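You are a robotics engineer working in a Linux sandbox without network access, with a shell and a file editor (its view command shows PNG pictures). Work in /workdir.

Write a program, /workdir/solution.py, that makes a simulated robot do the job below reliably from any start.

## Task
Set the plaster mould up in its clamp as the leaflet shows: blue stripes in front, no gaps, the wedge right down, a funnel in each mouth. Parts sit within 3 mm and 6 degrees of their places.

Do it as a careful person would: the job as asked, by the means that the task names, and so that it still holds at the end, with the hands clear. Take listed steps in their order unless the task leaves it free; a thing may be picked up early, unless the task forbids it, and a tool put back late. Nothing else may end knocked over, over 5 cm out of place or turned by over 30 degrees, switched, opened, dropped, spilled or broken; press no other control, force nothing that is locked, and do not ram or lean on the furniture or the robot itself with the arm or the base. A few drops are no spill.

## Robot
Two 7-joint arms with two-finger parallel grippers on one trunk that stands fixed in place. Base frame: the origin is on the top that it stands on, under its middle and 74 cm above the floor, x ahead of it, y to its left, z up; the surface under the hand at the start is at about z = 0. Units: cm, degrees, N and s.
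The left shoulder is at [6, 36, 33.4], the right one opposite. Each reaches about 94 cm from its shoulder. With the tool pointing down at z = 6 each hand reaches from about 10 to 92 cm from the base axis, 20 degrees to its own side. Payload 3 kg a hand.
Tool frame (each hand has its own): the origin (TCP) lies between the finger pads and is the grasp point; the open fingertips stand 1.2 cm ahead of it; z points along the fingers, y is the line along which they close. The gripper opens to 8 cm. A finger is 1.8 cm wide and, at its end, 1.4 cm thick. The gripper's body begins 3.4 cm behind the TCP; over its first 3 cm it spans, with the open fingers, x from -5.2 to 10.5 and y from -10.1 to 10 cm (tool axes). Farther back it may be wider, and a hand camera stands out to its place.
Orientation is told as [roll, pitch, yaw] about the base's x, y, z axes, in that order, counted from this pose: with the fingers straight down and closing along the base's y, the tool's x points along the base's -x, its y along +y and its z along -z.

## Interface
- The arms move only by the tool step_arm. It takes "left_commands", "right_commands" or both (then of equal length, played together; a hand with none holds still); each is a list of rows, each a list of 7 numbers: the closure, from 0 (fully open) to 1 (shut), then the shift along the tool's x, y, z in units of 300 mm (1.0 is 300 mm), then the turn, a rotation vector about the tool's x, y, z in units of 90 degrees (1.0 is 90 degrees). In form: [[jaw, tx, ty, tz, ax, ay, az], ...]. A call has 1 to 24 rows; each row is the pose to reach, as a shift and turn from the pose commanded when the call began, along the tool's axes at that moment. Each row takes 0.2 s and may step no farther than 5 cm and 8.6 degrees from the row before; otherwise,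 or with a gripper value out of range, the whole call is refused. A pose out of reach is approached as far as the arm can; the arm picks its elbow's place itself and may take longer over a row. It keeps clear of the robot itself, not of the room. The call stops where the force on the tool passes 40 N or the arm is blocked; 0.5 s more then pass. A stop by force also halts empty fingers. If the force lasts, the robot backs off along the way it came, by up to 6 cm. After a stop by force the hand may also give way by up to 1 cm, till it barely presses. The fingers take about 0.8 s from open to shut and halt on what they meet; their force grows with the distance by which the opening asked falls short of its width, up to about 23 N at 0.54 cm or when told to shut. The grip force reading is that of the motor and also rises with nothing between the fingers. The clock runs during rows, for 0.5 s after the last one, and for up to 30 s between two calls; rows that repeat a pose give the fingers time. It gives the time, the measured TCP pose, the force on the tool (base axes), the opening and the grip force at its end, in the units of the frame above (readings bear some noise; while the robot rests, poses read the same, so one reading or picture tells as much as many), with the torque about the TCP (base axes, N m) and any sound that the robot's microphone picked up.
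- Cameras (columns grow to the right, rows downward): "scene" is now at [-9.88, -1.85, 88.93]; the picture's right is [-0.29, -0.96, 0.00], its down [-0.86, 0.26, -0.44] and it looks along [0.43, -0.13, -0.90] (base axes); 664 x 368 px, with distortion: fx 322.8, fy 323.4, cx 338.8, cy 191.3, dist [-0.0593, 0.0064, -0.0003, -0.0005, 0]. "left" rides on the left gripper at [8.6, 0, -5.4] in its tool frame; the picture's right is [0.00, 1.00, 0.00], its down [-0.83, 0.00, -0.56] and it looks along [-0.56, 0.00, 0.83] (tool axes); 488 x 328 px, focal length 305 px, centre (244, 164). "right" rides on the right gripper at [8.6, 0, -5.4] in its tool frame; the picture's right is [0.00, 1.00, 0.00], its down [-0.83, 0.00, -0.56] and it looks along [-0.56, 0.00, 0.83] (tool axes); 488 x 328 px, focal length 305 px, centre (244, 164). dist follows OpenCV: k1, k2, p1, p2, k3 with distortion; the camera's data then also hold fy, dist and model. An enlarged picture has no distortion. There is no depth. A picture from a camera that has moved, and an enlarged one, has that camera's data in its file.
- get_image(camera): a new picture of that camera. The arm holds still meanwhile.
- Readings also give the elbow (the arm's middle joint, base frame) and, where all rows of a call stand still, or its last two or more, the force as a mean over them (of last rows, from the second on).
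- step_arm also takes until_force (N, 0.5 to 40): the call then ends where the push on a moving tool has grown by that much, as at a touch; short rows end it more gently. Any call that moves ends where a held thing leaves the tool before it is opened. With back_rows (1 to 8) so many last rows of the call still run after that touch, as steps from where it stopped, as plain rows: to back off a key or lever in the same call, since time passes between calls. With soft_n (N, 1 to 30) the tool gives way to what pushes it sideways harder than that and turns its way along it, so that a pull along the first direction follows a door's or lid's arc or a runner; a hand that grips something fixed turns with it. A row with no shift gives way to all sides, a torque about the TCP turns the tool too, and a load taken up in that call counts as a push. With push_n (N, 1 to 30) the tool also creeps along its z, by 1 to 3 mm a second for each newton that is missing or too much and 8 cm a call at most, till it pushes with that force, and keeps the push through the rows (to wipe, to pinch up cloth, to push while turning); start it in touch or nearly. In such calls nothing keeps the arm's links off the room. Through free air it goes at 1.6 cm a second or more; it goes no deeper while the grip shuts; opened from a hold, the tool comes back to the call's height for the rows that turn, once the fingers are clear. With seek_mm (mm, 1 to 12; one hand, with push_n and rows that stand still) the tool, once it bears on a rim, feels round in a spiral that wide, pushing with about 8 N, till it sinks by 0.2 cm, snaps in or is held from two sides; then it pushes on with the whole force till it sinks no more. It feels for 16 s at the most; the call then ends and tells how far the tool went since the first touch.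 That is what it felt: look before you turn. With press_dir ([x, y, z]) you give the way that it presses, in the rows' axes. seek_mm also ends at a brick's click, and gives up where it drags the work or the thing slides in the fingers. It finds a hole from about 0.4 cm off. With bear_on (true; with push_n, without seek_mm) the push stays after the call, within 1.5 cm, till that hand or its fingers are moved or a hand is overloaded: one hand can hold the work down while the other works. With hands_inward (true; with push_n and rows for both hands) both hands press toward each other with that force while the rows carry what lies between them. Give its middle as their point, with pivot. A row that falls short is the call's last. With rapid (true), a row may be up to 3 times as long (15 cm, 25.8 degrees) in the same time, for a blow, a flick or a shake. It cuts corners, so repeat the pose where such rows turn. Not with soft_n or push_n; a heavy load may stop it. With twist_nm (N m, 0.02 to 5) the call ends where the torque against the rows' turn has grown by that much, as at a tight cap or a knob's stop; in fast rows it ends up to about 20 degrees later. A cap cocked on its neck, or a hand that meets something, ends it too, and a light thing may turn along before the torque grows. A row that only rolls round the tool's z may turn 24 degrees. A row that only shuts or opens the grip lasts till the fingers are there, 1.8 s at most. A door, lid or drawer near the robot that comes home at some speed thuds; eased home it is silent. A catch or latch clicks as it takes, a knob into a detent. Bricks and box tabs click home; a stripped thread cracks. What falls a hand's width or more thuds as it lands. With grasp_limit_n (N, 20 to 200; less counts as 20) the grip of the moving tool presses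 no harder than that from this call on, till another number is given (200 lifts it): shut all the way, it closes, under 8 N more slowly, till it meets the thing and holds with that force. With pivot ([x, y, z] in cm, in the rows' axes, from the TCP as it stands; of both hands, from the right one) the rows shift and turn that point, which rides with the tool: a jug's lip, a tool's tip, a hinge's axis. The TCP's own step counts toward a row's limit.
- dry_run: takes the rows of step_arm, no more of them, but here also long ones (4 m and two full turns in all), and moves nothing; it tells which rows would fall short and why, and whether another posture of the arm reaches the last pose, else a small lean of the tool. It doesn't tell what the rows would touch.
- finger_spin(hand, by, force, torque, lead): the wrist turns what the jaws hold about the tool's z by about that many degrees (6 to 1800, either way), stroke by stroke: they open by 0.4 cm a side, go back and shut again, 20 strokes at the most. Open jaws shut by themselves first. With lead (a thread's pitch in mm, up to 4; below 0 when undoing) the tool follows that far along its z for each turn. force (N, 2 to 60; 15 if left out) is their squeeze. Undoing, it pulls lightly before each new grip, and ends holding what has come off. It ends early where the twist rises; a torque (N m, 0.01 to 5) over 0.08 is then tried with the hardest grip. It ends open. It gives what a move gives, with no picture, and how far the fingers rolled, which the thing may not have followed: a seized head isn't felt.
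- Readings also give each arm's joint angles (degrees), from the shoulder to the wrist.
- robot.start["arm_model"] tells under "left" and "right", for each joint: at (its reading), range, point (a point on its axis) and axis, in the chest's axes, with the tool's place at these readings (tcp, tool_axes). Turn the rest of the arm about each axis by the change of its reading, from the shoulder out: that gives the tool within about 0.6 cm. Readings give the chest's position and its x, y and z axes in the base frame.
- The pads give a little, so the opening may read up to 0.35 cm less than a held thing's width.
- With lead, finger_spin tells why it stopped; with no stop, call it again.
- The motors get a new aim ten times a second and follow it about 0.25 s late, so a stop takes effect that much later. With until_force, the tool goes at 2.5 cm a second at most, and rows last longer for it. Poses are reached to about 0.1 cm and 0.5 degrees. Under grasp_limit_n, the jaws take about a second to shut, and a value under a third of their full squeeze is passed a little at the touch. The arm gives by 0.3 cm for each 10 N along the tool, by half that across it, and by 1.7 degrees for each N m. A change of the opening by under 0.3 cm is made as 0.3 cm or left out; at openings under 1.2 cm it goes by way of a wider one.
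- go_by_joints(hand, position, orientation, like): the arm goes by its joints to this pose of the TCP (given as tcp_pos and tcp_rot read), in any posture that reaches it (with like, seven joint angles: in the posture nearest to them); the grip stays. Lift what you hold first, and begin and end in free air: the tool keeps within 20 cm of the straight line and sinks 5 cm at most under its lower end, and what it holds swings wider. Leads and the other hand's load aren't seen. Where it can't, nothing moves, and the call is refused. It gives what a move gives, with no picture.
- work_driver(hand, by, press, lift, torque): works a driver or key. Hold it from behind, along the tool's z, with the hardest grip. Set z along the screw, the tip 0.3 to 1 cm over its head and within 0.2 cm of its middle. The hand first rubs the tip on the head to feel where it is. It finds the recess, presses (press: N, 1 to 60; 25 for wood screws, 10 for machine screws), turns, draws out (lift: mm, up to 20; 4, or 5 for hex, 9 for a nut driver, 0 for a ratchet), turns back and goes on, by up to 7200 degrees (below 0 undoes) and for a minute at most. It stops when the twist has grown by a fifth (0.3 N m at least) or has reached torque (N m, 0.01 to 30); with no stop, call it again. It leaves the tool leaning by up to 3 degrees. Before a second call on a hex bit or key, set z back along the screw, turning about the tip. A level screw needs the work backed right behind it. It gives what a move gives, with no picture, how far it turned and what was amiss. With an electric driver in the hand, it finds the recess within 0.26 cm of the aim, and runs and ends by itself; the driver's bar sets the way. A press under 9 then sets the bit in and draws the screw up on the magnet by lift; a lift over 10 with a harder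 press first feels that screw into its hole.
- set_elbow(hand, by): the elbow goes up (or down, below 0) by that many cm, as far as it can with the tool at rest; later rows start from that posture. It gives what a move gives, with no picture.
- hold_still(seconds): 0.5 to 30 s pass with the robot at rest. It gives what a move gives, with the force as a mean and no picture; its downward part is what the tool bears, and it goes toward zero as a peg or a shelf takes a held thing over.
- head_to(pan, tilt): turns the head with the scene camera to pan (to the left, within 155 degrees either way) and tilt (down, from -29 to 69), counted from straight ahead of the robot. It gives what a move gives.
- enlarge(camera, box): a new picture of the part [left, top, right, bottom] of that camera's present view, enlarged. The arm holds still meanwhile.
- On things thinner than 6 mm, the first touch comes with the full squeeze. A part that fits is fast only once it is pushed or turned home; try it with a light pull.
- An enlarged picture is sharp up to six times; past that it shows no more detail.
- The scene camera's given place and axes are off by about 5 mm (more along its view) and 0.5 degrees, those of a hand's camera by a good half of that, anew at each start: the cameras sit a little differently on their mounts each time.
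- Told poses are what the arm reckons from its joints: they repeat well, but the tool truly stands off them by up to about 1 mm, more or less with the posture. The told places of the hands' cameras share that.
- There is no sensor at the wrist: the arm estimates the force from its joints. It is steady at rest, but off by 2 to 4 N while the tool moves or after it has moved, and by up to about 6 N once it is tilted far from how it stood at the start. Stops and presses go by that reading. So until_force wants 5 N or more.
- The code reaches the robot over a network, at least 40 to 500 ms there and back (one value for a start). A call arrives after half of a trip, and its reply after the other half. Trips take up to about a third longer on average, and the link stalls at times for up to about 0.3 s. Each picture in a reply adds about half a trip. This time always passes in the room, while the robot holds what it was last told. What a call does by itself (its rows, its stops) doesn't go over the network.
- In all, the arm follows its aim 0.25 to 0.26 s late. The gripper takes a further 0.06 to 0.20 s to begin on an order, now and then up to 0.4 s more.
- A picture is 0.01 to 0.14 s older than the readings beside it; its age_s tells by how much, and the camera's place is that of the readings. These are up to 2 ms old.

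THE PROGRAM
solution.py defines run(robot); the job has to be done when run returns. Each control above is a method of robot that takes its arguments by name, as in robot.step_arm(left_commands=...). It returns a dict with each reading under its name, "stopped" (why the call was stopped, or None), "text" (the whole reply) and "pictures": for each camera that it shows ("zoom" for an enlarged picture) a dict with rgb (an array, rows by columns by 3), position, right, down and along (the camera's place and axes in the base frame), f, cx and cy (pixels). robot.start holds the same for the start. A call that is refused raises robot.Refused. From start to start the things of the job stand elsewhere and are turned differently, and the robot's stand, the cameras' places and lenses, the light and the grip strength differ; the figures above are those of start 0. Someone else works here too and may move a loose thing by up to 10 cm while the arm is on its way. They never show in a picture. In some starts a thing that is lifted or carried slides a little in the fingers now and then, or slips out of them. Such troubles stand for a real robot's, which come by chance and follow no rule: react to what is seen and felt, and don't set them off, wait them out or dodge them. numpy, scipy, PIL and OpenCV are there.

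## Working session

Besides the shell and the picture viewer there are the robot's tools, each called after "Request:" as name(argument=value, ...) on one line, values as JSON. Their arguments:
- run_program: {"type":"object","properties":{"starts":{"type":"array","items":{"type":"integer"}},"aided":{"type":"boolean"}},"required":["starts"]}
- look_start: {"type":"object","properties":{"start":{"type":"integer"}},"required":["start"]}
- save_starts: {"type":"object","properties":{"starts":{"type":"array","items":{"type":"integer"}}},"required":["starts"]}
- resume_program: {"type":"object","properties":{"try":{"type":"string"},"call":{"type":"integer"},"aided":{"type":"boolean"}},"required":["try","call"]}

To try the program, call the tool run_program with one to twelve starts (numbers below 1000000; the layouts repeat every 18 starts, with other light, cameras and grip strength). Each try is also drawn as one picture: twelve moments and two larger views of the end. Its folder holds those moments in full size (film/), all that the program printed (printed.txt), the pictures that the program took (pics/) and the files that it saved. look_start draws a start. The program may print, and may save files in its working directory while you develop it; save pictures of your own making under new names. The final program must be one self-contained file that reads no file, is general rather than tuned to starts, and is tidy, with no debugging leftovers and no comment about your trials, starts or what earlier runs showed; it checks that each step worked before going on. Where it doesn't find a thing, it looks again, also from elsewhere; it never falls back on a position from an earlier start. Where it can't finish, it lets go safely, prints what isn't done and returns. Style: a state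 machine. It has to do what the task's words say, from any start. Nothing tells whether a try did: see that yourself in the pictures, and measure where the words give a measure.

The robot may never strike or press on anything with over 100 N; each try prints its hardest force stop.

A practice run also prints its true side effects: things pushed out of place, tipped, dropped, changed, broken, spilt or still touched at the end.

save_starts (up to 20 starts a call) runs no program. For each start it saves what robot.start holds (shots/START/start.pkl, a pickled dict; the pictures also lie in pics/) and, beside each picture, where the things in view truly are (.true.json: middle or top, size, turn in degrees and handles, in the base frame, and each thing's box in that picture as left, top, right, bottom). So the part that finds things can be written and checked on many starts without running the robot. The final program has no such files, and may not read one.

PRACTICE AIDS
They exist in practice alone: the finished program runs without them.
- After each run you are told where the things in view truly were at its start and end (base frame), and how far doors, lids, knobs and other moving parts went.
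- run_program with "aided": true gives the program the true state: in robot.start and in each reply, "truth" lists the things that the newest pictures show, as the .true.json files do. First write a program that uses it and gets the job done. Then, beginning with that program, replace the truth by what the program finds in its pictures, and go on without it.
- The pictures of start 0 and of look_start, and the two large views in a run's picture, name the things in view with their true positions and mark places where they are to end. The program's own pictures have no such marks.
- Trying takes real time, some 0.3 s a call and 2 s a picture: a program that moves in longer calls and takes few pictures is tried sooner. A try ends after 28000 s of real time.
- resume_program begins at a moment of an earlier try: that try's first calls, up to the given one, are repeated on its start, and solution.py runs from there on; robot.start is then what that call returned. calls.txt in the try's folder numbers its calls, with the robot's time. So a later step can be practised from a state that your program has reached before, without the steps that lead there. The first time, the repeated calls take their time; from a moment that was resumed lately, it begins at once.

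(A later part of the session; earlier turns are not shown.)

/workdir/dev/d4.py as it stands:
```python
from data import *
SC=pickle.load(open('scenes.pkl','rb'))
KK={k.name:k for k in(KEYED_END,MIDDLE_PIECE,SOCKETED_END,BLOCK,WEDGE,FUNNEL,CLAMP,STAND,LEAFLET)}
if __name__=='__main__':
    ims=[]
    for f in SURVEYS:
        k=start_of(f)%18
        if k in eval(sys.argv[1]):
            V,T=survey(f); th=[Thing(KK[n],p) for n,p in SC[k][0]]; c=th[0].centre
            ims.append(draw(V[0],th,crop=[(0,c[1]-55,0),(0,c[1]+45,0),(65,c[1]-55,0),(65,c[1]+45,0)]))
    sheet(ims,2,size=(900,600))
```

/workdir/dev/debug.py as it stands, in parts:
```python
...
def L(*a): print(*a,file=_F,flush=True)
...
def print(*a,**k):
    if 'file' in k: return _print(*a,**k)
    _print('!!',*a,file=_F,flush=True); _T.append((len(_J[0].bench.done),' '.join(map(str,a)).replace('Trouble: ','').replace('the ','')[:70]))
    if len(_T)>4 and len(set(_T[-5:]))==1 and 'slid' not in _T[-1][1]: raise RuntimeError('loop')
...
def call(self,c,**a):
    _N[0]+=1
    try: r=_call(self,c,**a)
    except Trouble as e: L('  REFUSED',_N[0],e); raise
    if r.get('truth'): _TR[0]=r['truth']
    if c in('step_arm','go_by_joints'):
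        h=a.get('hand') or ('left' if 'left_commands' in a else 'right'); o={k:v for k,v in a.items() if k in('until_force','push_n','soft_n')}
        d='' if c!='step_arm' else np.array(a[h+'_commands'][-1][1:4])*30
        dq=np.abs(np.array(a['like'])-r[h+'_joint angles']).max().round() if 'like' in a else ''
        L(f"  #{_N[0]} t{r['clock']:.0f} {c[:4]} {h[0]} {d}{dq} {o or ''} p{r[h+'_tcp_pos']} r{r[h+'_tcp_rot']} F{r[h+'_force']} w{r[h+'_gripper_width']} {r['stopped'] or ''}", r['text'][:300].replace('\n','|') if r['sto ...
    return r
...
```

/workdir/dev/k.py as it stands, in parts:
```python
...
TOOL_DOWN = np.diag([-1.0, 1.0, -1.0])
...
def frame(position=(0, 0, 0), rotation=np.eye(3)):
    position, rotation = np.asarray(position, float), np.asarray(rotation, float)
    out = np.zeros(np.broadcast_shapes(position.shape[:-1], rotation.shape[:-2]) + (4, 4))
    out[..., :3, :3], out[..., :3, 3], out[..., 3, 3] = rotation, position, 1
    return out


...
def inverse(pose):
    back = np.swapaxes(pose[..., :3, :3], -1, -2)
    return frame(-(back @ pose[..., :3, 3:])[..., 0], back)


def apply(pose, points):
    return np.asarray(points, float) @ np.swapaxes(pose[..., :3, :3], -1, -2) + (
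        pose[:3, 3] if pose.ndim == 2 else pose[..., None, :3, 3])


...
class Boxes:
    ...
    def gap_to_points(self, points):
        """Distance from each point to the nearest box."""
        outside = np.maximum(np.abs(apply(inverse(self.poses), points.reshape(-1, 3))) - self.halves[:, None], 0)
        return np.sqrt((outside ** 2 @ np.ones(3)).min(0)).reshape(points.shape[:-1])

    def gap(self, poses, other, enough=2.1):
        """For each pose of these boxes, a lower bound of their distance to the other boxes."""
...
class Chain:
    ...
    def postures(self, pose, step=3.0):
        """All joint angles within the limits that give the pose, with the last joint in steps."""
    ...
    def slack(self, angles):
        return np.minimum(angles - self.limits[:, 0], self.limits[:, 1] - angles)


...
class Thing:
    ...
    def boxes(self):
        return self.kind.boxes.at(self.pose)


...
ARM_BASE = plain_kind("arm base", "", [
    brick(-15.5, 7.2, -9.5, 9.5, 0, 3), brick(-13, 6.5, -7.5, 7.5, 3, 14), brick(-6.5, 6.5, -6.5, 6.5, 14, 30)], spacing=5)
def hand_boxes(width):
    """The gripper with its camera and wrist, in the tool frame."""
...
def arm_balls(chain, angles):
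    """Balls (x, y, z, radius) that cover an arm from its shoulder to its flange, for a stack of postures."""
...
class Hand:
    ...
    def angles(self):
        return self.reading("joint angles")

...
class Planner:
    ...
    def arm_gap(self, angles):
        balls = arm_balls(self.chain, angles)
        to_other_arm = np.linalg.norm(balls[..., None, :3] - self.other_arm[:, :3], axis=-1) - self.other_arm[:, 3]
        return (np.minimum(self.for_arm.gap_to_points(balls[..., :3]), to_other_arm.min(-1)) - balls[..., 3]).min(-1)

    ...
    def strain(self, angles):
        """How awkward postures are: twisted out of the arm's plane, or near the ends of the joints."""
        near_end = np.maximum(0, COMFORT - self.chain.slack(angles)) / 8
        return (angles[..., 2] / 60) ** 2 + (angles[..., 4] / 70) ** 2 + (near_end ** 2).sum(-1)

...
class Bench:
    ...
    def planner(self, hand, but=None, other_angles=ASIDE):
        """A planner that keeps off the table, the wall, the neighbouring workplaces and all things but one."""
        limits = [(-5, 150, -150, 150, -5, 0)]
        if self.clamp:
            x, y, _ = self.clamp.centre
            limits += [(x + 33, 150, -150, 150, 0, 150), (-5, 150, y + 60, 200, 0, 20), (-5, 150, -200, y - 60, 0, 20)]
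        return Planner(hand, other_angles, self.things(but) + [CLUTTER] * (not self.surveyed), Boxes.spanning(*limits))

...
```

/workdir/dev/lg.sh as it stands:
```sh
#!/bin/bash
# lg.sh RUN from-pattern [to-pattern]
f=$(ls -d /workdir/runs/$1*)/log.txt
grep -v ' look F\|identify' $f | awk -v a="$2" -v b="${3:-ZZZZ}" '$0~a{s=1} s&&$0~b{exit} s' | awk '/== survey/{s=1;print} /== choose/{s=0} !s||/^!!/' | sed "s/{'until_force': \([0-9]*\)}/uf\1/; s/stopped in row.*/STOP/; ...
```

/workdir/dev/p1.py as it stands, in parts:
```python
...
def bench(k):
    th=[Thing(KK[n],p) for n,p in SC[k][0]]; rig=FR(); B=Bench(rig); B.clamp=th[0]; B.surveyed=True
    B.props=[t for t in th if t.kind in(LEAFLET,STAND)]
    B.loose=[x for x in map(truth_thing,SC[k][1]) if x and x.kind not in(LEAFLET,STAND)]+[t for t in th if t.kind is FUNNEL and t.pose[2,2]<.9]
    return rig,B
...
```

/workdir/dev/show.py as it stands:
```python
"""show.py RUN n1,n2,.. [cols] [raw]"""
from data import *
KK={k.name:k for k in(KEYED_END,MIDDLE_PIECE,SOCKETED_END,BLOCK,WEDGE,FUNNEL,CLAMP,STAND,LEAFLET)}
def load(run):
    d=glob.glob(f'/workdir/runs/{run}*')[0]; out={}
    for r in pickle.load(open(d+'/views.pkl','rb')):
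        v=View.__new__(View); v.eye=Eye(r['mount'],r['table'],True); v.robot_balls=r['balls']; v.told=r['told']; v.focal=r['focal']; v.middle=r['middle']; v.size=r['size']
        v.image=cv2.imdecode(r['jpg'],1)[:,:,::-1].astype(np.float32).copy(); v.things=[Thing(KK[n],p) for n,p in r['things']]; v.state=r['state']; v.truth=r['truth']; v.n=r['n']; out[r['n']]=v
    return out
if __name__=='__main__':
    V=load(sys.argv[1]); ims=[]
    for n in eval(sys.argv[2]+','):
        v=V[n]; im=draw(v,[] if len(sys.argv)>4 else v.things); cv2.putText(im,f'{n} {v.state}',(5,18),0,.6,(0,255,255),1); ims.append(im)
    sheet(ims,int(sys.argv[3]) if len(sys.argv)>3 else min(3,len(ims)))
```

```bash
cd /workdir && sed -i 's#f=$(ls -d /workdir/runs/$1\*)/log.txt#f=/workdir/runs/$1/log.txt#' dev/lg.sh && python3 dev/show.py 017_start7 285,292,326,368,371 3; dev/lg.sh 017_start13 'step6' 'step7' | grep -v 'agreement\|\[0 0 0\]' | cut -c1-125
```

```text
 4s step6 left wedge[31.68 -1.24 1.43][ 0. 82.9 -74.4] final=False cost4.0 grasp[-0.6 -0. -1.94] z[ 0.99 0. -0.12] x[-0. 1. 0
== examine #367
 #368 t570 go_b r 0.0 p[41.02,-42.19,58.94] r[-1.6,-4.8,9.8] F[0.7,-1.9,1.5] w7.59 
 #369 t573 go_b l 4.0 p[56.79,9.92,41.14] r[2.3,-2.2,-64.9] F[-0.8,-0.7,-0.5] w7.99 
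 #370 t575 go_b l 1.0 p[34.95,-24.36,12.68] r[0.0,-1.6,-119.4] F[-0.9,1.1,0.1] w7.99 
 #373 t581 go_b l 3.0 p[38.24,-30.48,11.57] r[0.0,-13.8,151.3] F[0.1,0.8,-1.6] w7.99 
 wedge[31.65 -1.23 1.54][ -0.7 82.9 -74.7] ERR[0.04 0.01 0.08] dyaw-0.8 red we tilt83
== choose #375
 5s step6 left wedge[31.65 -1.23 1.54][ -0.7 82.9 -74.7] final=False cost4.0 grasp[-0.43 0.37 -1.96] z[ 0.94 -0.31 -0.12] x[ 
== approach #375
 #376 t589 go_b l 3.0 p[40.27,-25.87,10.83] r[0.2,-18.1,105.4] F[-0.5,1.0,-1.1] w7.99 
 #378 t592 step l [-0.03 -0.03 0.01] uf8 p[40.29,-25.77,10.8] r[-0.3,-17.9,106.0] F[-0.9,0.3,-2.0] w0.0 
 #381 t597 step l [2.81 0.12 8.54] uf8 p[40.23,-25.95,1.89] r[0.0,-18.1,105.6] F[-0.2,0.8,-1.0] w0.0 
 #384 t599 step l [-0.14 -0.03 0.09] uf8 p[40.24,-25.72,1.75] r[0.0,-18.1,105.6] F[-0.2,-0.2,-1.9] w0.0 
 wedge[31.58 -1.3 1.54][ -0.7 82.9 -74.7] ERR[-0.04 0.08 0.08] dyaw-0.8 red we tilt83
== shove #384
 #385 t602 step l [ 0.13 4.78 -0.16] uf10 p[35.7,-27.25,1.96] r[0.0,-18.1,106.1] F[-1.3,0.9,-2.2] w0.0 
 #386 t602 step l [-0.06 -0.8 0.14] p[36.4,-26.83,1.82] r[0.3,-17.6,106.0] F[0.2,-0.5,-1.4] w0.0 
 #388 t605 step l [-2.72 0.04 -8.58] p[36.35,-26.91,10.84] r[0.3,-17.6,106.0] F[-0.3,1.3,-2.5] w0.0 
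== examine #388
 #389 t607 go_b l 4.0 p[32.34,-30.36,12.72] r[0.0,-1.8,151.0] F[-0.7,-0.1,-0.1] w0.0 
 #392 t612 go_b l 2.0 p[31.99,-23.62,11.73] r[0.1,-14.0,-119.9] F[0.1,-0.7,-0.7] w0.0 
 wedge[32.95 -5.16 1.53][ 0.4 82.9 -73.5] ERR[0.01 0.01 0.07] dyaw0.4 red we tilt83
== choose #394
 9s step6 left wedge[32.95 -5.16 1.53][ 0.4 82.9 -73.5] final=False cost1.8 grasp[ 0.28 0. 10.1 ] z[ 1. 0. -0.09] x[-0.09 0. 
== approach #394
 REFUSED 395 go_by_joints was refused: it found no way there; nothing moved
!! Trouble: go_by_joints was refused: it found no way there; nothing moved.
== recover #395
 #397 t627 step l [-1.51 0.01 -6.11] uf15 p[32.0,-23.63,18.06] r[0.1,-13.9,-120.0] F[0.3,-1.1,-0.2] w0.0 
== survey #399
== choose #424
 12s step6 left wedge[32.95 -5.16 1.53][ 0.4 82.9 -73.5] final=False cost2.9 grasp[0.26 0. 8.4 ] z[1. 0. 0.] x[-0. 0. 1.]
== approach #424
 #425 t666 go_b r 0.0 p[41.03,-42.22,59.0] r[-1.7,-4.7,10.0] F[1.1,-1.3,1.1] w7.99 
 #426 t669 go_b l 6.0 p[55.17,4.96,41.21] r[-5.3,0.9,1.1] F[-1.7,0.3,-0.2] w7.99 
 REFUSED 427 go_by_joints was refused: it found no way there; nothing moved
!! Trouble: go_by_joints was refused: it found no way there; nothing moved.
== recover #427
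== survey #430
== choose #455
 14s step6 left wedge[32.95 -5.16 1.53][ 0.4 82.9 -73.5] final=False cost3.8 grasp[ 0.28 0. 10.1 ] z[0.98 0. 0.17] x[ 0.17 0.
== approach #455
 #456 t710 go_b r 0.0 p[41.07,-42.2,58.96] r[-1.8,-4.5,10.1] F[0.7,-1.4,0.6] w7.99 
 #457 t712 go_b l 5.0 p[54.66,3.95,40.95] r[-1.9,-6.4,-90.5] F[-1.9,-0.3,-1.1] w7.99 
 #458 t714 go_b l 2.0 p[24.67,-30.08,11.63] r[0.1,-17.0,-164.3] F[-0.3,-0.1,-1.6] w7.99 
 #460 t716 step l [0.01 0.01 0.01] uf8 p[24.66,-30.07,11.61] r[0.2,-17.1,-163.8] F[0.7,-0.6,-1.3] w5.99 
 #463 t722 step l [ 2.64 -0.02 8.61] uf8 p[24.67,-30.07,2.57] r[0.1,-17.1,-164.3] F[-0.1,-0.4,-2.0] w5.99 
 #466 t724 step l [-0.03 0.07 -0.01] uf8 p[24.68,-30.13,2.59] r[0.1,-17.1,-164.3] F[-0.9,-0.5,-0.8] w5.99 
 wedge[33. -5.16 1.53][ 0.4 82.9 -73.5] ERR[ 0. -0.04 0.07] dyaw0.4 red we tilt83
== grip #466
 #468 t727 step l [-0.73 -0.01 -2.39] uf15 p[24.63,-30.09,5.11] r[-0.3,-17.0,-163.9] F[-0.4,-1.0,-1.9] w4.35 
 #469 t729 step l [-1.9 -0.03 -6.22] p[24.69,-30.08,11.58] r[-0.4,-17.0,-164.0] F[-0.4,-0.4,-2.5] w4.35 
== carry #469
 hold d [ 0.01 0.03 -0.08] [-0.2 -0.2 -0.3] ERR[-0. -0.01 0.06] dyaw-1.3 red we tilt83
 #472 t731 go_b l 1.0 p[24.78,-30.09,18.56] r[-0.3,-17.0,-163.9] F[-0.2,-0.5,-1.4] w4.35 
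 #473 t734 go_b l 3.0 p[38.64,20.66,13.99] r[0.0,-17.1,-134.9] F[0.6,-0.9,-2.1] w4.35 
== put_aside #473
 hold d [-0.05 0. 0.02] [ 0. 0.1 -0. ] ERR[-0.03 0.03 0.12] dyaw-2.2 red we tilt83
 #476 t737 step l [ 0.76 -0. 2.44] uf8 p[38.66,20.56,11.43] r[-0.3,-16.9,-135.3] F[0.1,-0.4,-0.2] w4.35 
 hold d [-0.01 0. 0. ] [ 0.1 -0. -0. ] ERR[-0. -0.04 0.08] dyaw-2.8 red we tilt83
 #479 t742 step l [ 2.08 -0.01 6.69] uf8 p[38.74,20.57,4.41] r[0.4,-17.0,-135.6] F[0.2,0.1,-1.0] w4.35 
 #480 t745 step l [ 0.67 -0.11 2.28] uf6 p[38.65,20.66,2.55] r[0.0,-16.8,-135.4] F[-0.6,-0.4,0.7] w4.37 STOP
 #482 t748 step l [-2.6 0. -8.62] p[38.63,20.67,11.6] r[0.1,-16.7,-135.4] F[-0.9,-0.3,-1.0] w5.97 
== examine #482
 #483 t750 go_b l 1.0 p[48.01,23.91,11.64] r[-0.1,-13.9,179.8] F[-1.0,0.2,-1.5] w5.97 
 #486 t755 go_b l 7.0 p[41.92,27.59,12.69] r[0.2,-1.8,-89.9] F[-1.2,0.4,-1.3] w5.97 
 wedge[-22.13 6.22 1.52][ 0.4 82.9 -44.7] ERR[ 0.01 -0.03 0.07] dyaw0.2 red we tilt83
== choose #488
 1s step6 right wedge[-22.13 6.22 1.52][ 0.4 82.9 -44.7] final=True cost6.7 grasp[ 0.28 0. 10.1 ] z[ 0.82 0. -0.57] x[ 0.57 -
== approach #488
 #489 t760 go_b l 1.0 p[41.02,42.23,58.99] r[1.5,-4.8,-10.2] F[-1.4,-1.4,-0.7] w5.97 
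 #490 t762 go_b r 5.0 p[59.55,-10.42,37.3] r[0.5,-15.1,25.2] F[0.4,-1.7,2.0] w7.99 
 #491 t764 go_b r 1.0 p[38.64,20.63,11.58] r[0.0,-27.9,44.7] F[1.8,-0.8,2.1] w7.99 
 #493 t766 step r [ 0. 0.03 -0.03] uf8 p[38.7,20.64,11.58] r[0.0,-27.9,44.8] F[0.7,-1.0,0.9] w5.99 
 #496 t771 step r [ 4.21 -0.03 7.92] uf8 p[38.62,20.56,2.63] r[0.0,-27.9,44.8] F[1.4,-1.1,1.6] w5.99 
 #499 t773 step r [-0.12 -0.04 0.11] uf8 p[38.8,20.67,2.65] r[0.0,-27.9,44.8] F[1.3,-1.5,-0.6] w5.99 
 wedge[-22.18 6.33 1.52][ 0.4 82.9 -44.7] ERR[0.13 0.02 0.07] dyaw0.2 red we tilt83
== grip #499
 #501 t776 step r [-1.17 0. -2.21] uf15 p[38.73,20.65,5.15] r[0.0,-27.9,45.2] F[1.3,-1.4,-0.4] w4.35 
 #502 t777 step r [-3.04 0. -5.74] p[38.79,20.71,11.61] r[0.0,-27.9,45.2] F[1.1,-2.1,-0.3] w4.35 
== carry #502
 hold d [-0.06 -0. 0.06] [ 0.1 2.2 -0.1] ERR[ 0.13 -0.02 -0.15] dyaw1.3 red we tilt83
 #505 t781 go_b r 0.0 p[46.73,-10.93,46.84] r[0.1,0.0,59.6] F[0.0,-1.7,-0.2] w4.35 
 #506 t783 go_b r 2.0 p[39.45,-15.36,24.1] r[-0.4,55.0,89.7] F[0.0,-1.0,0.4] w4.35 
== lower #506
 hold d [ 0.08 -0.01 -0.06] [-0.2 0.3 0.1] ERR[-0.01 -0.24 -0.01] dyaw-0.2 red we tilt0
 #509 t785 step r [0.39 0.04 0.56] uf8 p[39.54,-16.03,24.11] r[0.0,52.5,89.8] F[1.1,0.6,-0.2] w4.35 
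 #510 t787 step r [-2.06 0.11 1.43] uf8 p[39.4,-15.94,21.58] r[0.0,52.5,89.8] F[0.7,-0.1,1.2] w4.35 
 hold d [-0.02 0. 0.01] [-0. 0.4 -0. ] ERR[-0.01 -0.22 0. ] dyaw-0.2 red we tilt2
 #513 t789 step r [-0.01 -0.04 -0.02] uf8 p[39.38,-15.93,21.58] r[0.0,52.5,90.4] F[0.5,-1.5,-0.1] w4.35 
 #514 t791 step r [-5.53 -0.06 3.71] uf8 p[39.43,-15.71,18.23] r[-0.1,52.0,89.7] F[-0.2,-0.4,-0.1] w4.35 STOP
!! Trouble: the wedge does not go down into its place.
== recover #514
== replan #516
 0s step6 right wedge[21.4 -0.06 11.36][-0.1 -0.4 -0.1] final=True cost3.5 grasp[ 0.27 -0.01 10.11] z[ 0.79 0. -0.61] x[ 0.61
== carry #516
 hold d [ 0.24 -0.01 -0.18] [-0.6 -7.9 0. ] ERR[0.01 0.42 0.22] dyaw-0.7 red we tilt3
!! Trouble: the wedge slid in the jaws.
== recover #518
== replan #520
 0s step6 right wedge[19.71 -0.06 8.44][-0.4 8. -0.6] final=True cost5.0 grasp[ 0.3 -0.02 9.81] z[ 0.87 0.01 -0.5 ] x[ 0.5 -0
== carry #520
 hold d [ 0. -0. -0.] [-0.2 0. -0.2] ERR[-0.01 0.42 0.22] dyaw-0.8 red we tilt3
 #523 t801 go_b r 3.0 p[39.4,-15.35,25.19] r[-0.7,59.8,89.8] F[0.0,-0.8,0.3] w4.35 
== lower #523
 hold d [ 0.03 -0.02 -0.03] [-0.2 0.2 -0.2] ERR[-0.02 0.44 0.1 ] dyaw-0.2 red we tilt5
 #526 t803 step r [ 0.5 -0.05 0.86] uf8 p[39.48,-16.33,25.1] r[-1.7,59.9,88.9] F[0.1,-0.4,-0.2] w4.35 
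 #527 t805 step r [-2.24 0.06 1.13] uf8 p[39.43,-16.16,22.64] r[-2.3,60.0,88.6] F[0.0,0.8,0.7] w4.35 
 hold d [-0.01 0. 0.01] [-0.1 -0.1 -0.2] ERR[-0.15 0.41 0.17] dyaw-1.1 red we tilt5
 #530 t807 step r [0.06 0.01 0.1 ] uf8 p[39.45,-16.28,22.62] r[-2.3,60.0,88.6] F[0.1,0.3,-0.2] w4.35 
 #531 t810 step r [-6.01 0.15 3.01] uf8 p[39.55,-15.95,17.11] r[-2.4,60.0,88.6] F[0.7,0.6,0.3] w4.35 STOP
 hold d [-0.02 0.01 0.03] [-0. -0.2 -0.2] ERR[-0.05 0.54 0.12] dyaw-1.0 red we tilt5
 #534 t812 step r [ 0.04 -0.02 0.06] uf8 p[39.5,-16.05,17.14] r[-3.1,60.0,87.9] F[0.1,0.0,1.9] w4.35 
 #535 t813 step r [-3.61 0.14 1.76] uf8 p[39.54,-16.0,17.14] r[-3.3,60.0,87.7] F[0.1,0.6,0.8] w4.35 STOP
!! Trouble: the wedge does not go down into its place.
== recover #535
 #538 t816 step r [ 0.74 -0.02 -0.43] uf15 p[39.52,-16.11,17.97] r[-3.3,60.0,87.8] F[0.8,-0.1,-0.1] w4.35 
== replan #538
 0s step6 right wedge[20.96 -0.08 7.2 ][-0.3 0.1 0.1] final=True cost4.9 grasp[ 0.29 -0.02 9.81] z[ 0.87 0.02 -0.5 ] x[ 0.5 -
== carry #538
 hold d [ 0.01 -0.01 -0.02] [-0.3 0.1 -0.2] ERR[-0.06 0.46 0.06] dyaw-1.0 red we tilt6
 #541 t819 go_b r 2.0 p[39.47,-15.62,25.16] r[-3.3,60.1,87.5] F[1.6,0.5,-1.4] w4.35 
== lower #541
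 hold d [ 0.02 -0. -0.02] [-0.1 0.2 -0.2] ERR[-0.15 0.45 0.15] dyaw-0.3 red we tilt6
 #544 t821 step r [0.41 0. 0.71] uf8 p[39.5,-16.47,25.13] r[-3.3,60.1,87.9] F[1.7,-0.2,-0.8] w4.35 
 #545 t823 step r [-2.3 0.11 1.11] uf8 p[39.44,-16.33,22.59] r[-4.4,59.7,86.6] F[-0.1,-0.2,0.9] w4.35 
 hold d [-0.02 0. 0.01] [-0.1 -0.1 -0.1] ERR[-0.13 0.48 0.11] dyaw-0.4 red we tilt5
 #548 t825 step r [-0.07 0.06 -0.12] uf8 p[39.37,-16.15,22.56] r[-4.3,60.1,87.1] F[0.5,-1.1,-0.2] w4.35 
 #549 t828 step r [-5.95 0.22 2.99] uf8 p[39.49,-15.83,17.13] r[-4.4,60.1,87.0] F[0.9,-0.2,1.5] w4.35 STOP
 hold d [-0. 0.01 0.01] [-0. -0.2 -0.1] ERR[-0.1 0.54 0.05] dyaw-0.8 red we tilt6
 #552 t830 step r [0.06 0.04 0.1 ] uf8 p[39.4,-15.92,17.17] r[-5.2,59.7,85.8] F[0.5,0.2,1.4] w4.35 
 #553 t831 step r [-3.61 0.23 1.85] uf8 p[39.43,-15.87,17.16] r[-5.1,59.8,85.9] F[0.9,-0.8,-0.5] w4.35 STOP
!! Trouble: the wedge does not go down into its place.
== recover #553
 #556 t835 step r [ 0.73 -0.04 -0.42] uf15 p[39.39,-16.01,17.99] r[-5.0,59.8,86.0] F[0.5,-0.2,-0.5] w4.35 
== replan #556
 0s step6 right wedge[20.96 0. 7.21][-0.2 -0. 0.2] final=False cost2.0 grasp[ 0.3 -0.02 9.79] z[ 0.87 0.03 -0.5 ] x[ 0.5 -0.0
== carry #556
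 hold d [ 0.01 -0. -0.01] [-0.1 0. -0.1] ERR[-0.19 0.49 0.1 ] dyaw-0.4 red we tilt6
 #559 t838 go_b r 3.0 p[39.44,-15.96,24.93] r[-4.8,59.9,86.3] F[0.6,0.2,-0.1] w4.35 
 #560 t841 go_b r 2.0 p[30.4,25.68,13.91] r[-1.0,-22.6,178.1] F[0.8,-2.4,1.8] w4.35 
== put_aside #560
 hold d [ 0.02 0. -0.03] [-0.7 -0.4 -0.1] ERR[ 0.02 -0.26 0.59] dyaw-6.2 red we tilt76
 #563 t844 step r [0.93 0.01 2.31] uf8 p[30.35,25.76,11.52] r[-1.8,-22.5,178.0] F[0.0,-1.6,1.2] w4.35 
 hold d [-0. 0.01 -0. ] [ 0.7 0.7 -0.3] ERR[-0.02 -0.24 0.59] dyaw1.2 red we tilt76
 #566 t849 step r [2.74 0.23 6.51] uf8 p[30.39,25.65,4.31] r[-1.2,-23.1,177.8] F[0.9,-2.5,1.3] w4.35 
 #567 t852 step r [ 0.88 -0.02 2.11] uf6 p[30.44,25.72,2.6] r[-0.7,-23.2,177.2] F[1.2,-2.2,3.2] w4.35 STOP
 #569 t855 step r [-3.55 -0.12 -8.27] p[30.33,25.8,11.59] r[-0.8,-23.2,177.2] F[0.5,-1.3,1.2] w5.97 
== examine #569
 #570 t857 go_b r 3.0 p[28.59,28.26,12.66] r[0.1,-1.8,-134.8] F[0.9,-1.9,1.3] w5.97 
 #573 t862 go_b r 2.0 p[28.31,23.24,12.62] r[0.0,-1.9,132.0] F[0.9,-2.3,1.5] w5.97 
 wedge[-20.79 -18.78 1.53][ 0.4 82.7 87.7] ERR[ 0.09 -0.03 0.1 ] dyaw0.6 red we tilt83
== choose #575
 1s step6 left wedge[-20.79 -18.78 1.53][ 0.4 82.7 87.7] final=True cost6.7 grasp[0.27 0. 9.3 ] z[ 0.5 0. -0.87] x[-0.87 0. -
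== approach #575
 #576 t866 go_b r 4.0 p[53.94,-7.83,40.03] r[0.6,-4.3,72.2] F[0.5,-2.0,1.1] w5.97 
 #577 t869 go_b r 0.0 p[41.03,-42.2,58.96] r[-1.8,-4.7,10.2] F[-0.2,-0.7,0.8] w5.97 
 #578 t871 go_b l 0.0 p[29.85,25.81,11.57] r[0.2,52.5,-2.8] F[1.5,-0.5,-3.5] w7.97 
 #580 t873 step l [ 0.04 -0.03 -0.02] uf8 p[29.92,25.71,11.64] r[0.3,52.6,-2.7] F[1.2,-0.9,-3.3] w5.97 
 #583 t878 step l [-7.11 0.04 5.63] uf8 p[29.71,25.8,2.53] r[0.3,53.1,-2.7] F[0.8,-0.3,-3.3] w5.97 
 #586 t880 step l [-0.18 0.01 -0.24] uf8 p[30.02,25.75,2.54] r[-0.6,52.6,-3.4] F[0.0,-0.5,-3.0] w5.97 
 wedge[-20.8 -18.69 1.53][ 0.4 82.7 87.7] ERR[ 0.18 -0.01 0.1 ] dyaw0.6 red we tilt83
== grip #586
 #588 t884 step l [ 1.99 -0.02 -1.52] uf15 p[29.95,25.74,5.01] r[-0.6,52.6,-3.1] F[1.3,-0.3,-4.3] w4.4 
 #589 t885 step l [ 5.16 -0.04 -3.95] p[29.99,25.78,11.58] r[-0.6,52.6,-3.1] F[-0.4,-0.7,-3.7] w4.4 
== carry #589
 hold d [-0.1 0.02 0.09] [-0.5 0.9 -0. ] ERR[ 0.15 -0. 0.01] dyaw-0.3 red we tilt83
 #592 t888 go_b l 3.0 p[29.97,25.7,27.51] r[-0.7,52.6,-3.5] F[0.6,-0.3,-3.7] w4.4 
 #593 t890 go_b l 0.0 p[39.87,6.79,24.17] r[-16.2,10.7,-48.6] F[-0.6,0.2,-2.4] w4.4 
 #594 t892 go_b l 2.0 p[39.43,-15.52,30.36] r[-0.2,-29.9,-90.0] F[-1.6,-1.4,-0.8] w4.4 
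 #595 t893 go_b l 0.0 p[39.35,-15.6,23.33] r[-0.1,-29.7,-90.1] F[-0.2,-2.2,0.1] w4.4 
== lower #595
 hold d [0.03 0.01 0.09] [ 0. -0.7 -0. ] ERR[ 0.02 -0.06 0.06] dyaw0.2 red we tilt1
 #598 t895 step l [-0.23 0.13 0.13] uf8 p[39.47,-15.78,23.35] r[-0.2,-30.5,-90.1] F[-0.9,-2.2,-0.3] w4.4 
 #599 t897 step l [1.31 0.04 2.08] uf8 p[39.58,-15.71,20.87] r[-0.6,-30.4,-90.2] F[-1.3,-0.6,-0.4] w4.4 
 hold d [ 0. 0. -0.] [-0. -0. -0.] ERR[ 0.08 -0.04 0.06] dyaw-0.2 red we tilt0
 #602 t899 step l [ 0. -0.05 -0. ] uf8 p[39.55,-15.75,20.86] r[-0.6,-29.9,-90.3] F[-1.0,-1.8,-0.2] w4.4 
 #603 t902 step l [3.69 0.02 5.55] uf8 p[39.49,-15.34,14.17] r[-0.1,-30.4,-90.4] F[-1.0,-1.6,-0.1] w4.4 
 hold d [ 0.02 -0. -0.01] [-0. -0.6 0. ] ERR[ 0.04 -0.08 0.1 ] dyaw-0.2 red we tilt0
 #606 t904 step l [-0.05 -0.04 0.03] uf8 p[39.47,-15.36,14.24] r[-0.5,-29.6,-89.9] F[-1.0,-2.1,-1.1] w4.4 
 #607 t908 step l [1.48 0.01 2.36] uf8 p[39.44,-15.26,11.48] r[-0.4,-29.9,-90.0] F[-0.1,-3.7,0.6] w4.4 
 clamp [39.52 5.65 0.15] -90.09
== release #607
 #609 t911 step l [-4.4 -0.04 -7.85] p[39.41,-15.21,20.36] r[-0.3,-29.3,-90.0] F[-1.1,-2.4,-0.1] w5.99 
== press #609
 #610 t914 go_b l 1.0 p[39.49,-16.39,21.94] r[0.1,0.1,-60.1] F[-1.5,-0.3,-1.3] w5.99 
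 #612 t918 step l [-0. -0.01 6.45] uf8 p[39.5,-16.34,15.49] r[-0.2,-0.2,-60.1] F[-0.6,-0.6,-0.7] w0.0 
 #613 t924 step l [-0.01 -0.01 4.04] uf28 p[39.52,-16.44,12.81] r[0.1,0.2,-60.1] F[-1.8,-0.6,-0.9] w0.0 STOP
 #614 t926 step l [ 0.11 0.02 -9.14] p[39.39,-16.32,21.92] r[0.1,0.0,-59.6] F[-0.8,0.8,-0.9] w0.0 
== verify #615
 in_place wedge[20.86 -0.07 1.07][-0.3 -1.1 -0.3] 0.31 True ERR[ 0.05 -0.12 0.01] dyaw-0.3 red we tilt0
 clamp [39.53 5.56 0.12] -90.09
== choose #617
```

View /workdir/v/a.png

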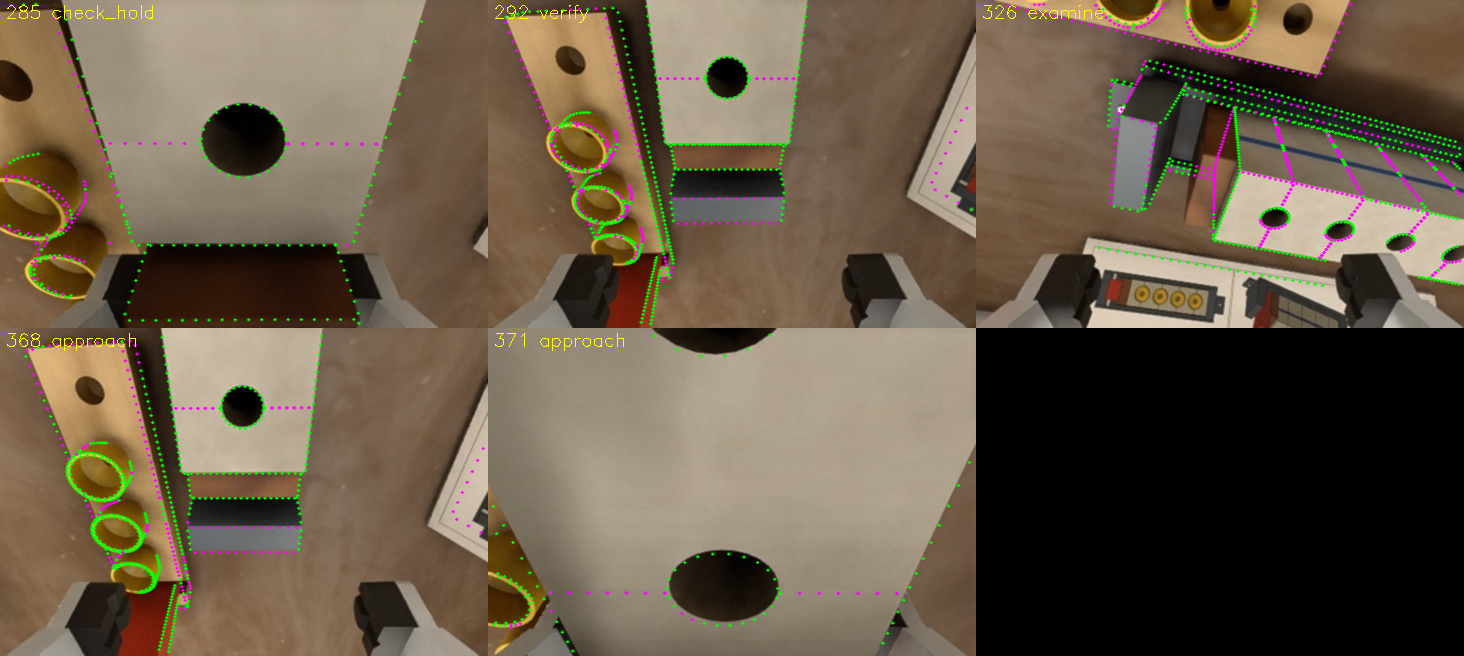

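```bash
cd /workdir && python3 dev/show.py 017_start13 498,504,508,512,518,597 3
```

```text
(no output)
```

View /workdir/v/a.png

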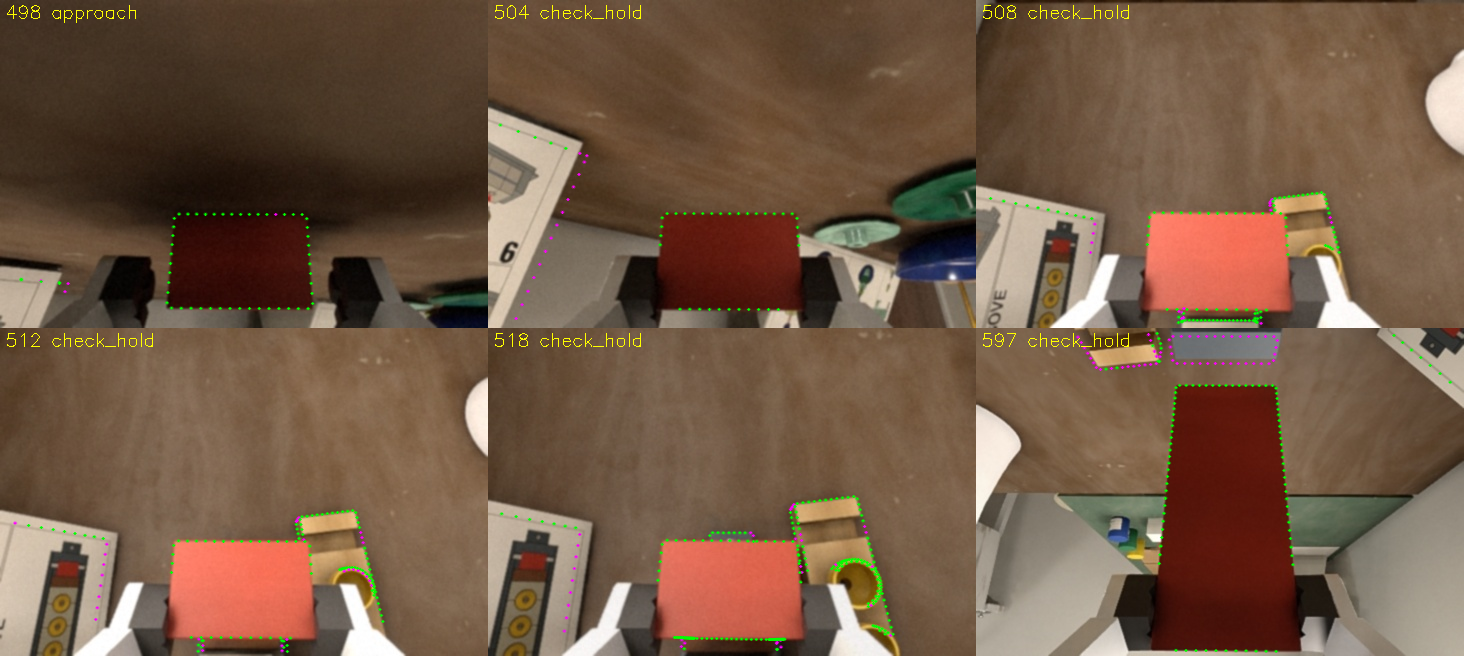

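```bash
cd /workdir && tail -22 runs/017_start1/log.txt | cut -c1-150; ls runs/014* runs/015*; cat runs/015*/printed.txt | cut -c1-220 | head -20; tail -5 runs/017_start1/calls.txt | cut -c1-250; grep -n '^220\|^ *220' runs/017_start1/calls.txt | cut -c1-400
```

```text
  #224 t370 go_b l 0.0  p[40.37, 26.73, 58.92] r[1.8, -4.6, -34.9] F[2.0, 2.6, 0.7] w8.0  
!! Trouble: there is no free way for the right arm.
== recover #224
  #226 t373 step l [0 0 0]  p[40.37, 26.79, 58.89] r[1.6, -4.6, -34.8] F[2.1, 2.5, 0.6] w8.0  
  #227 t374 step r [0 0 0]  p[20.67, 26.1, 21.81] r[0.0, -10.0, 178.1] F[0.1, -1.0, -1.2] w8.0  
== survey #227
!! Trouble: there is no free way for the right arm.
== recover #227
  #229 t377 step l [0 0 0]  p[40.37, 26.79, 58.89] r[1.6, -4.6, -34.8] F[2.0, 2.6, 0.6] w8.0  
  #230 t378 step r [0 0 0]  p[20.67, 26.1, 21.81] r[0.0, -10.0, 178.1] F[0.1, -1.1, -1.2] w8.0  
== survey #230
!! Trouble: there is no free way for the right arm.
== recover #230
  #232 t381 step l [0 0 0]  p[40.37, 26.79, 58.89] r[1.6, -4.6, -34.8] F[2.0, 2.6, 0.7] w8.0  
  #233 t382 step r [0 0 0]  p[20.67, 26.1, 21.81] r[0.0, -10.0, 178.1] F[0.1, -1.0, -1.2] w8.0  
== survey #233
!! Trouble: there is no free way for the right arm.
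== recover #233
  #235 t385 step l [0 0 0]  p[40.37, 26.79, 58.89] r[1.6, -4.6, -34.8] F[2.0, 2.5, 0.6] w8.0  
  #236 t386 step r [0 0 0]  p[20.67, 26.1, 21.81] r[0.0, -10.0, 178.1] F[0.1, -1.1, -1.2] w8.0  
== survey #236
!! Trouble: there is no free way for the right arm.
runs/014_start7:
calls.txt
film
film.png
log.txt
pics
printed.txt
solution.py

runs/015_start7:
calls.txt
film
film.png
pics
printed.txt
probe.pkl
solution.py
231 380.9 s step_arm
232 381.9 s step_arm
233 383.6 s hold_still
234 384.6 s step_arm
235 385.6 s step_arm
220:220 366.6 s hold_still
```

```bash
cd /workdir && python3 - <<'E'
p='dev/debug.py'; s=open(p).read()
s=s.replace("except Trouble as e: L('  REFUSED',_N[0],e); raise","except Trouble as e: L('  REFUSED',_N[0],e,{k:np.round(v,1).tolist() if k!='hand' else v for k,v in a.items() if 'commands' not in k},[h.angles.tolist() for h in self.hands]); raise")
open(p,'w').write(s)
E
cd dev; cat > t2.py <<'E'
from p1 import *
rig,B=bench(13)
def pose(p,r): return frame(p,Rotation.from_euler('xyz',r,degrees=True).as_matrix()@TOOL_DOWN)
for name,side,p,r in [('ok',1,(20.68,26.08,21.8),(0,-10,178)),('NO',1,(20.68,26.08,14.8),(0,-10,178)),('ok',0,(24.67,-30.08,11.63),(0,-17,-164.3)),('okstep',0,(24.67,-30.08,2.6),(0,-17,-164.3)),('NO',0,(24.67,-30.08,11.63),(0,-2,-164.3)),('NO',0,(26.3,-29.6,11.63),(0,-7,-164.3)),('ok',1,(22.69,23.61,15.7),(0,-1.9,133.9)),('ok',1,(27.87,33.16,18.89),(0,-14,-137))]:
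    h=rig.hands[side]; P=B.planner(h); T=pose(p,r); o=h.chain.postures(T); o=o[h.chain.slack(o).min(1)>3]; o=o[P.arm_gap(o)>0.5]
    q=o[np.argmin(P.strain(o))]
    b=arm_balls(h.chain,q); d=np.linalg.norm(b[:,None,:3]-P.other_arm[:,:3],axis=-1)-P.other_arm[:,3]-b[:,3:]
    base=[t for t in B.body if t.kind is ARM_BASE][1-side]
    hb=hand_boxes(8); dh=hb.gap_to_points(apply(inverse(T),P.other_arm[:,:3]))-P.other_arm[:,3]
    print(name,q.round(),'arm',d.min().round(1),np.unravel_index(d.argmin(),d.shape),'hand-arm',dh.min().round(1),'hand-base',hb.gap(T,base.boxes,20).round(1),'arm-base',(base.boxes.gap_to_points(b[:,:3])-b[:,3]).min().round(1),'mast',(B.body[0].boxes.gap_to_points(b[:,:3])-b[:,3]).min().round(1))
E
python3 t2.py | sed 's/np.int64//g'
```

```text
ok [  70.   24.    4.  103.   10.   56. -109.] arm 2.4 ((12), (0)) hand-arm 1.6 hand-base [4.] arm-base 7.8 mast 8.8
NO [  68.   30.    8.  105.    8.   48. -109.] arm 0.9 ((11), (0)) hand-arm 3.3 hand-base [4.] arm-base 5.5 mast 8.3
ok [  62.   41.   11.   93.   13.   49. -103.] arm 3.5 ((11), (2)) hand-arm 9.1 hand-base [8.2] arm-base 7.6 mast 10.7
okstep [  63.   50.    9.   90.   15.   42. -106.] arm 4.2 ((10), (2)) hand-arm 13.6 hand-base [7.5] arm-base 7.0 mast 10.2
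NO [ 67.  39.   8.  94.  -5.  47. -88.] arm 0.5 ((11), (2)) hand-arm 5.4 hand-base [6.9] arm-base 4.7 mast 8.9
NO [ 68.  39.   5.  94.   6.  47. -97.] arm 2.6 ((11), (2)) hand-arm 8.1 hand-base [8.9] arm-base 6.7 mast 9.0
ok [ 73.  24.   2. 113.   1.  42. -61.] arm 1.9 ((13), (0)) hand-arm 2.7 hand-base [6.3] arm-base 6.4 mast 8.2
ok [  71.   50.   -0.   61.    7.   81. -154.] arm 3.2 ((10), (0)) hand-arm 5.5 hand-base [7.3] arm-base 9.5 mast 7.8
```

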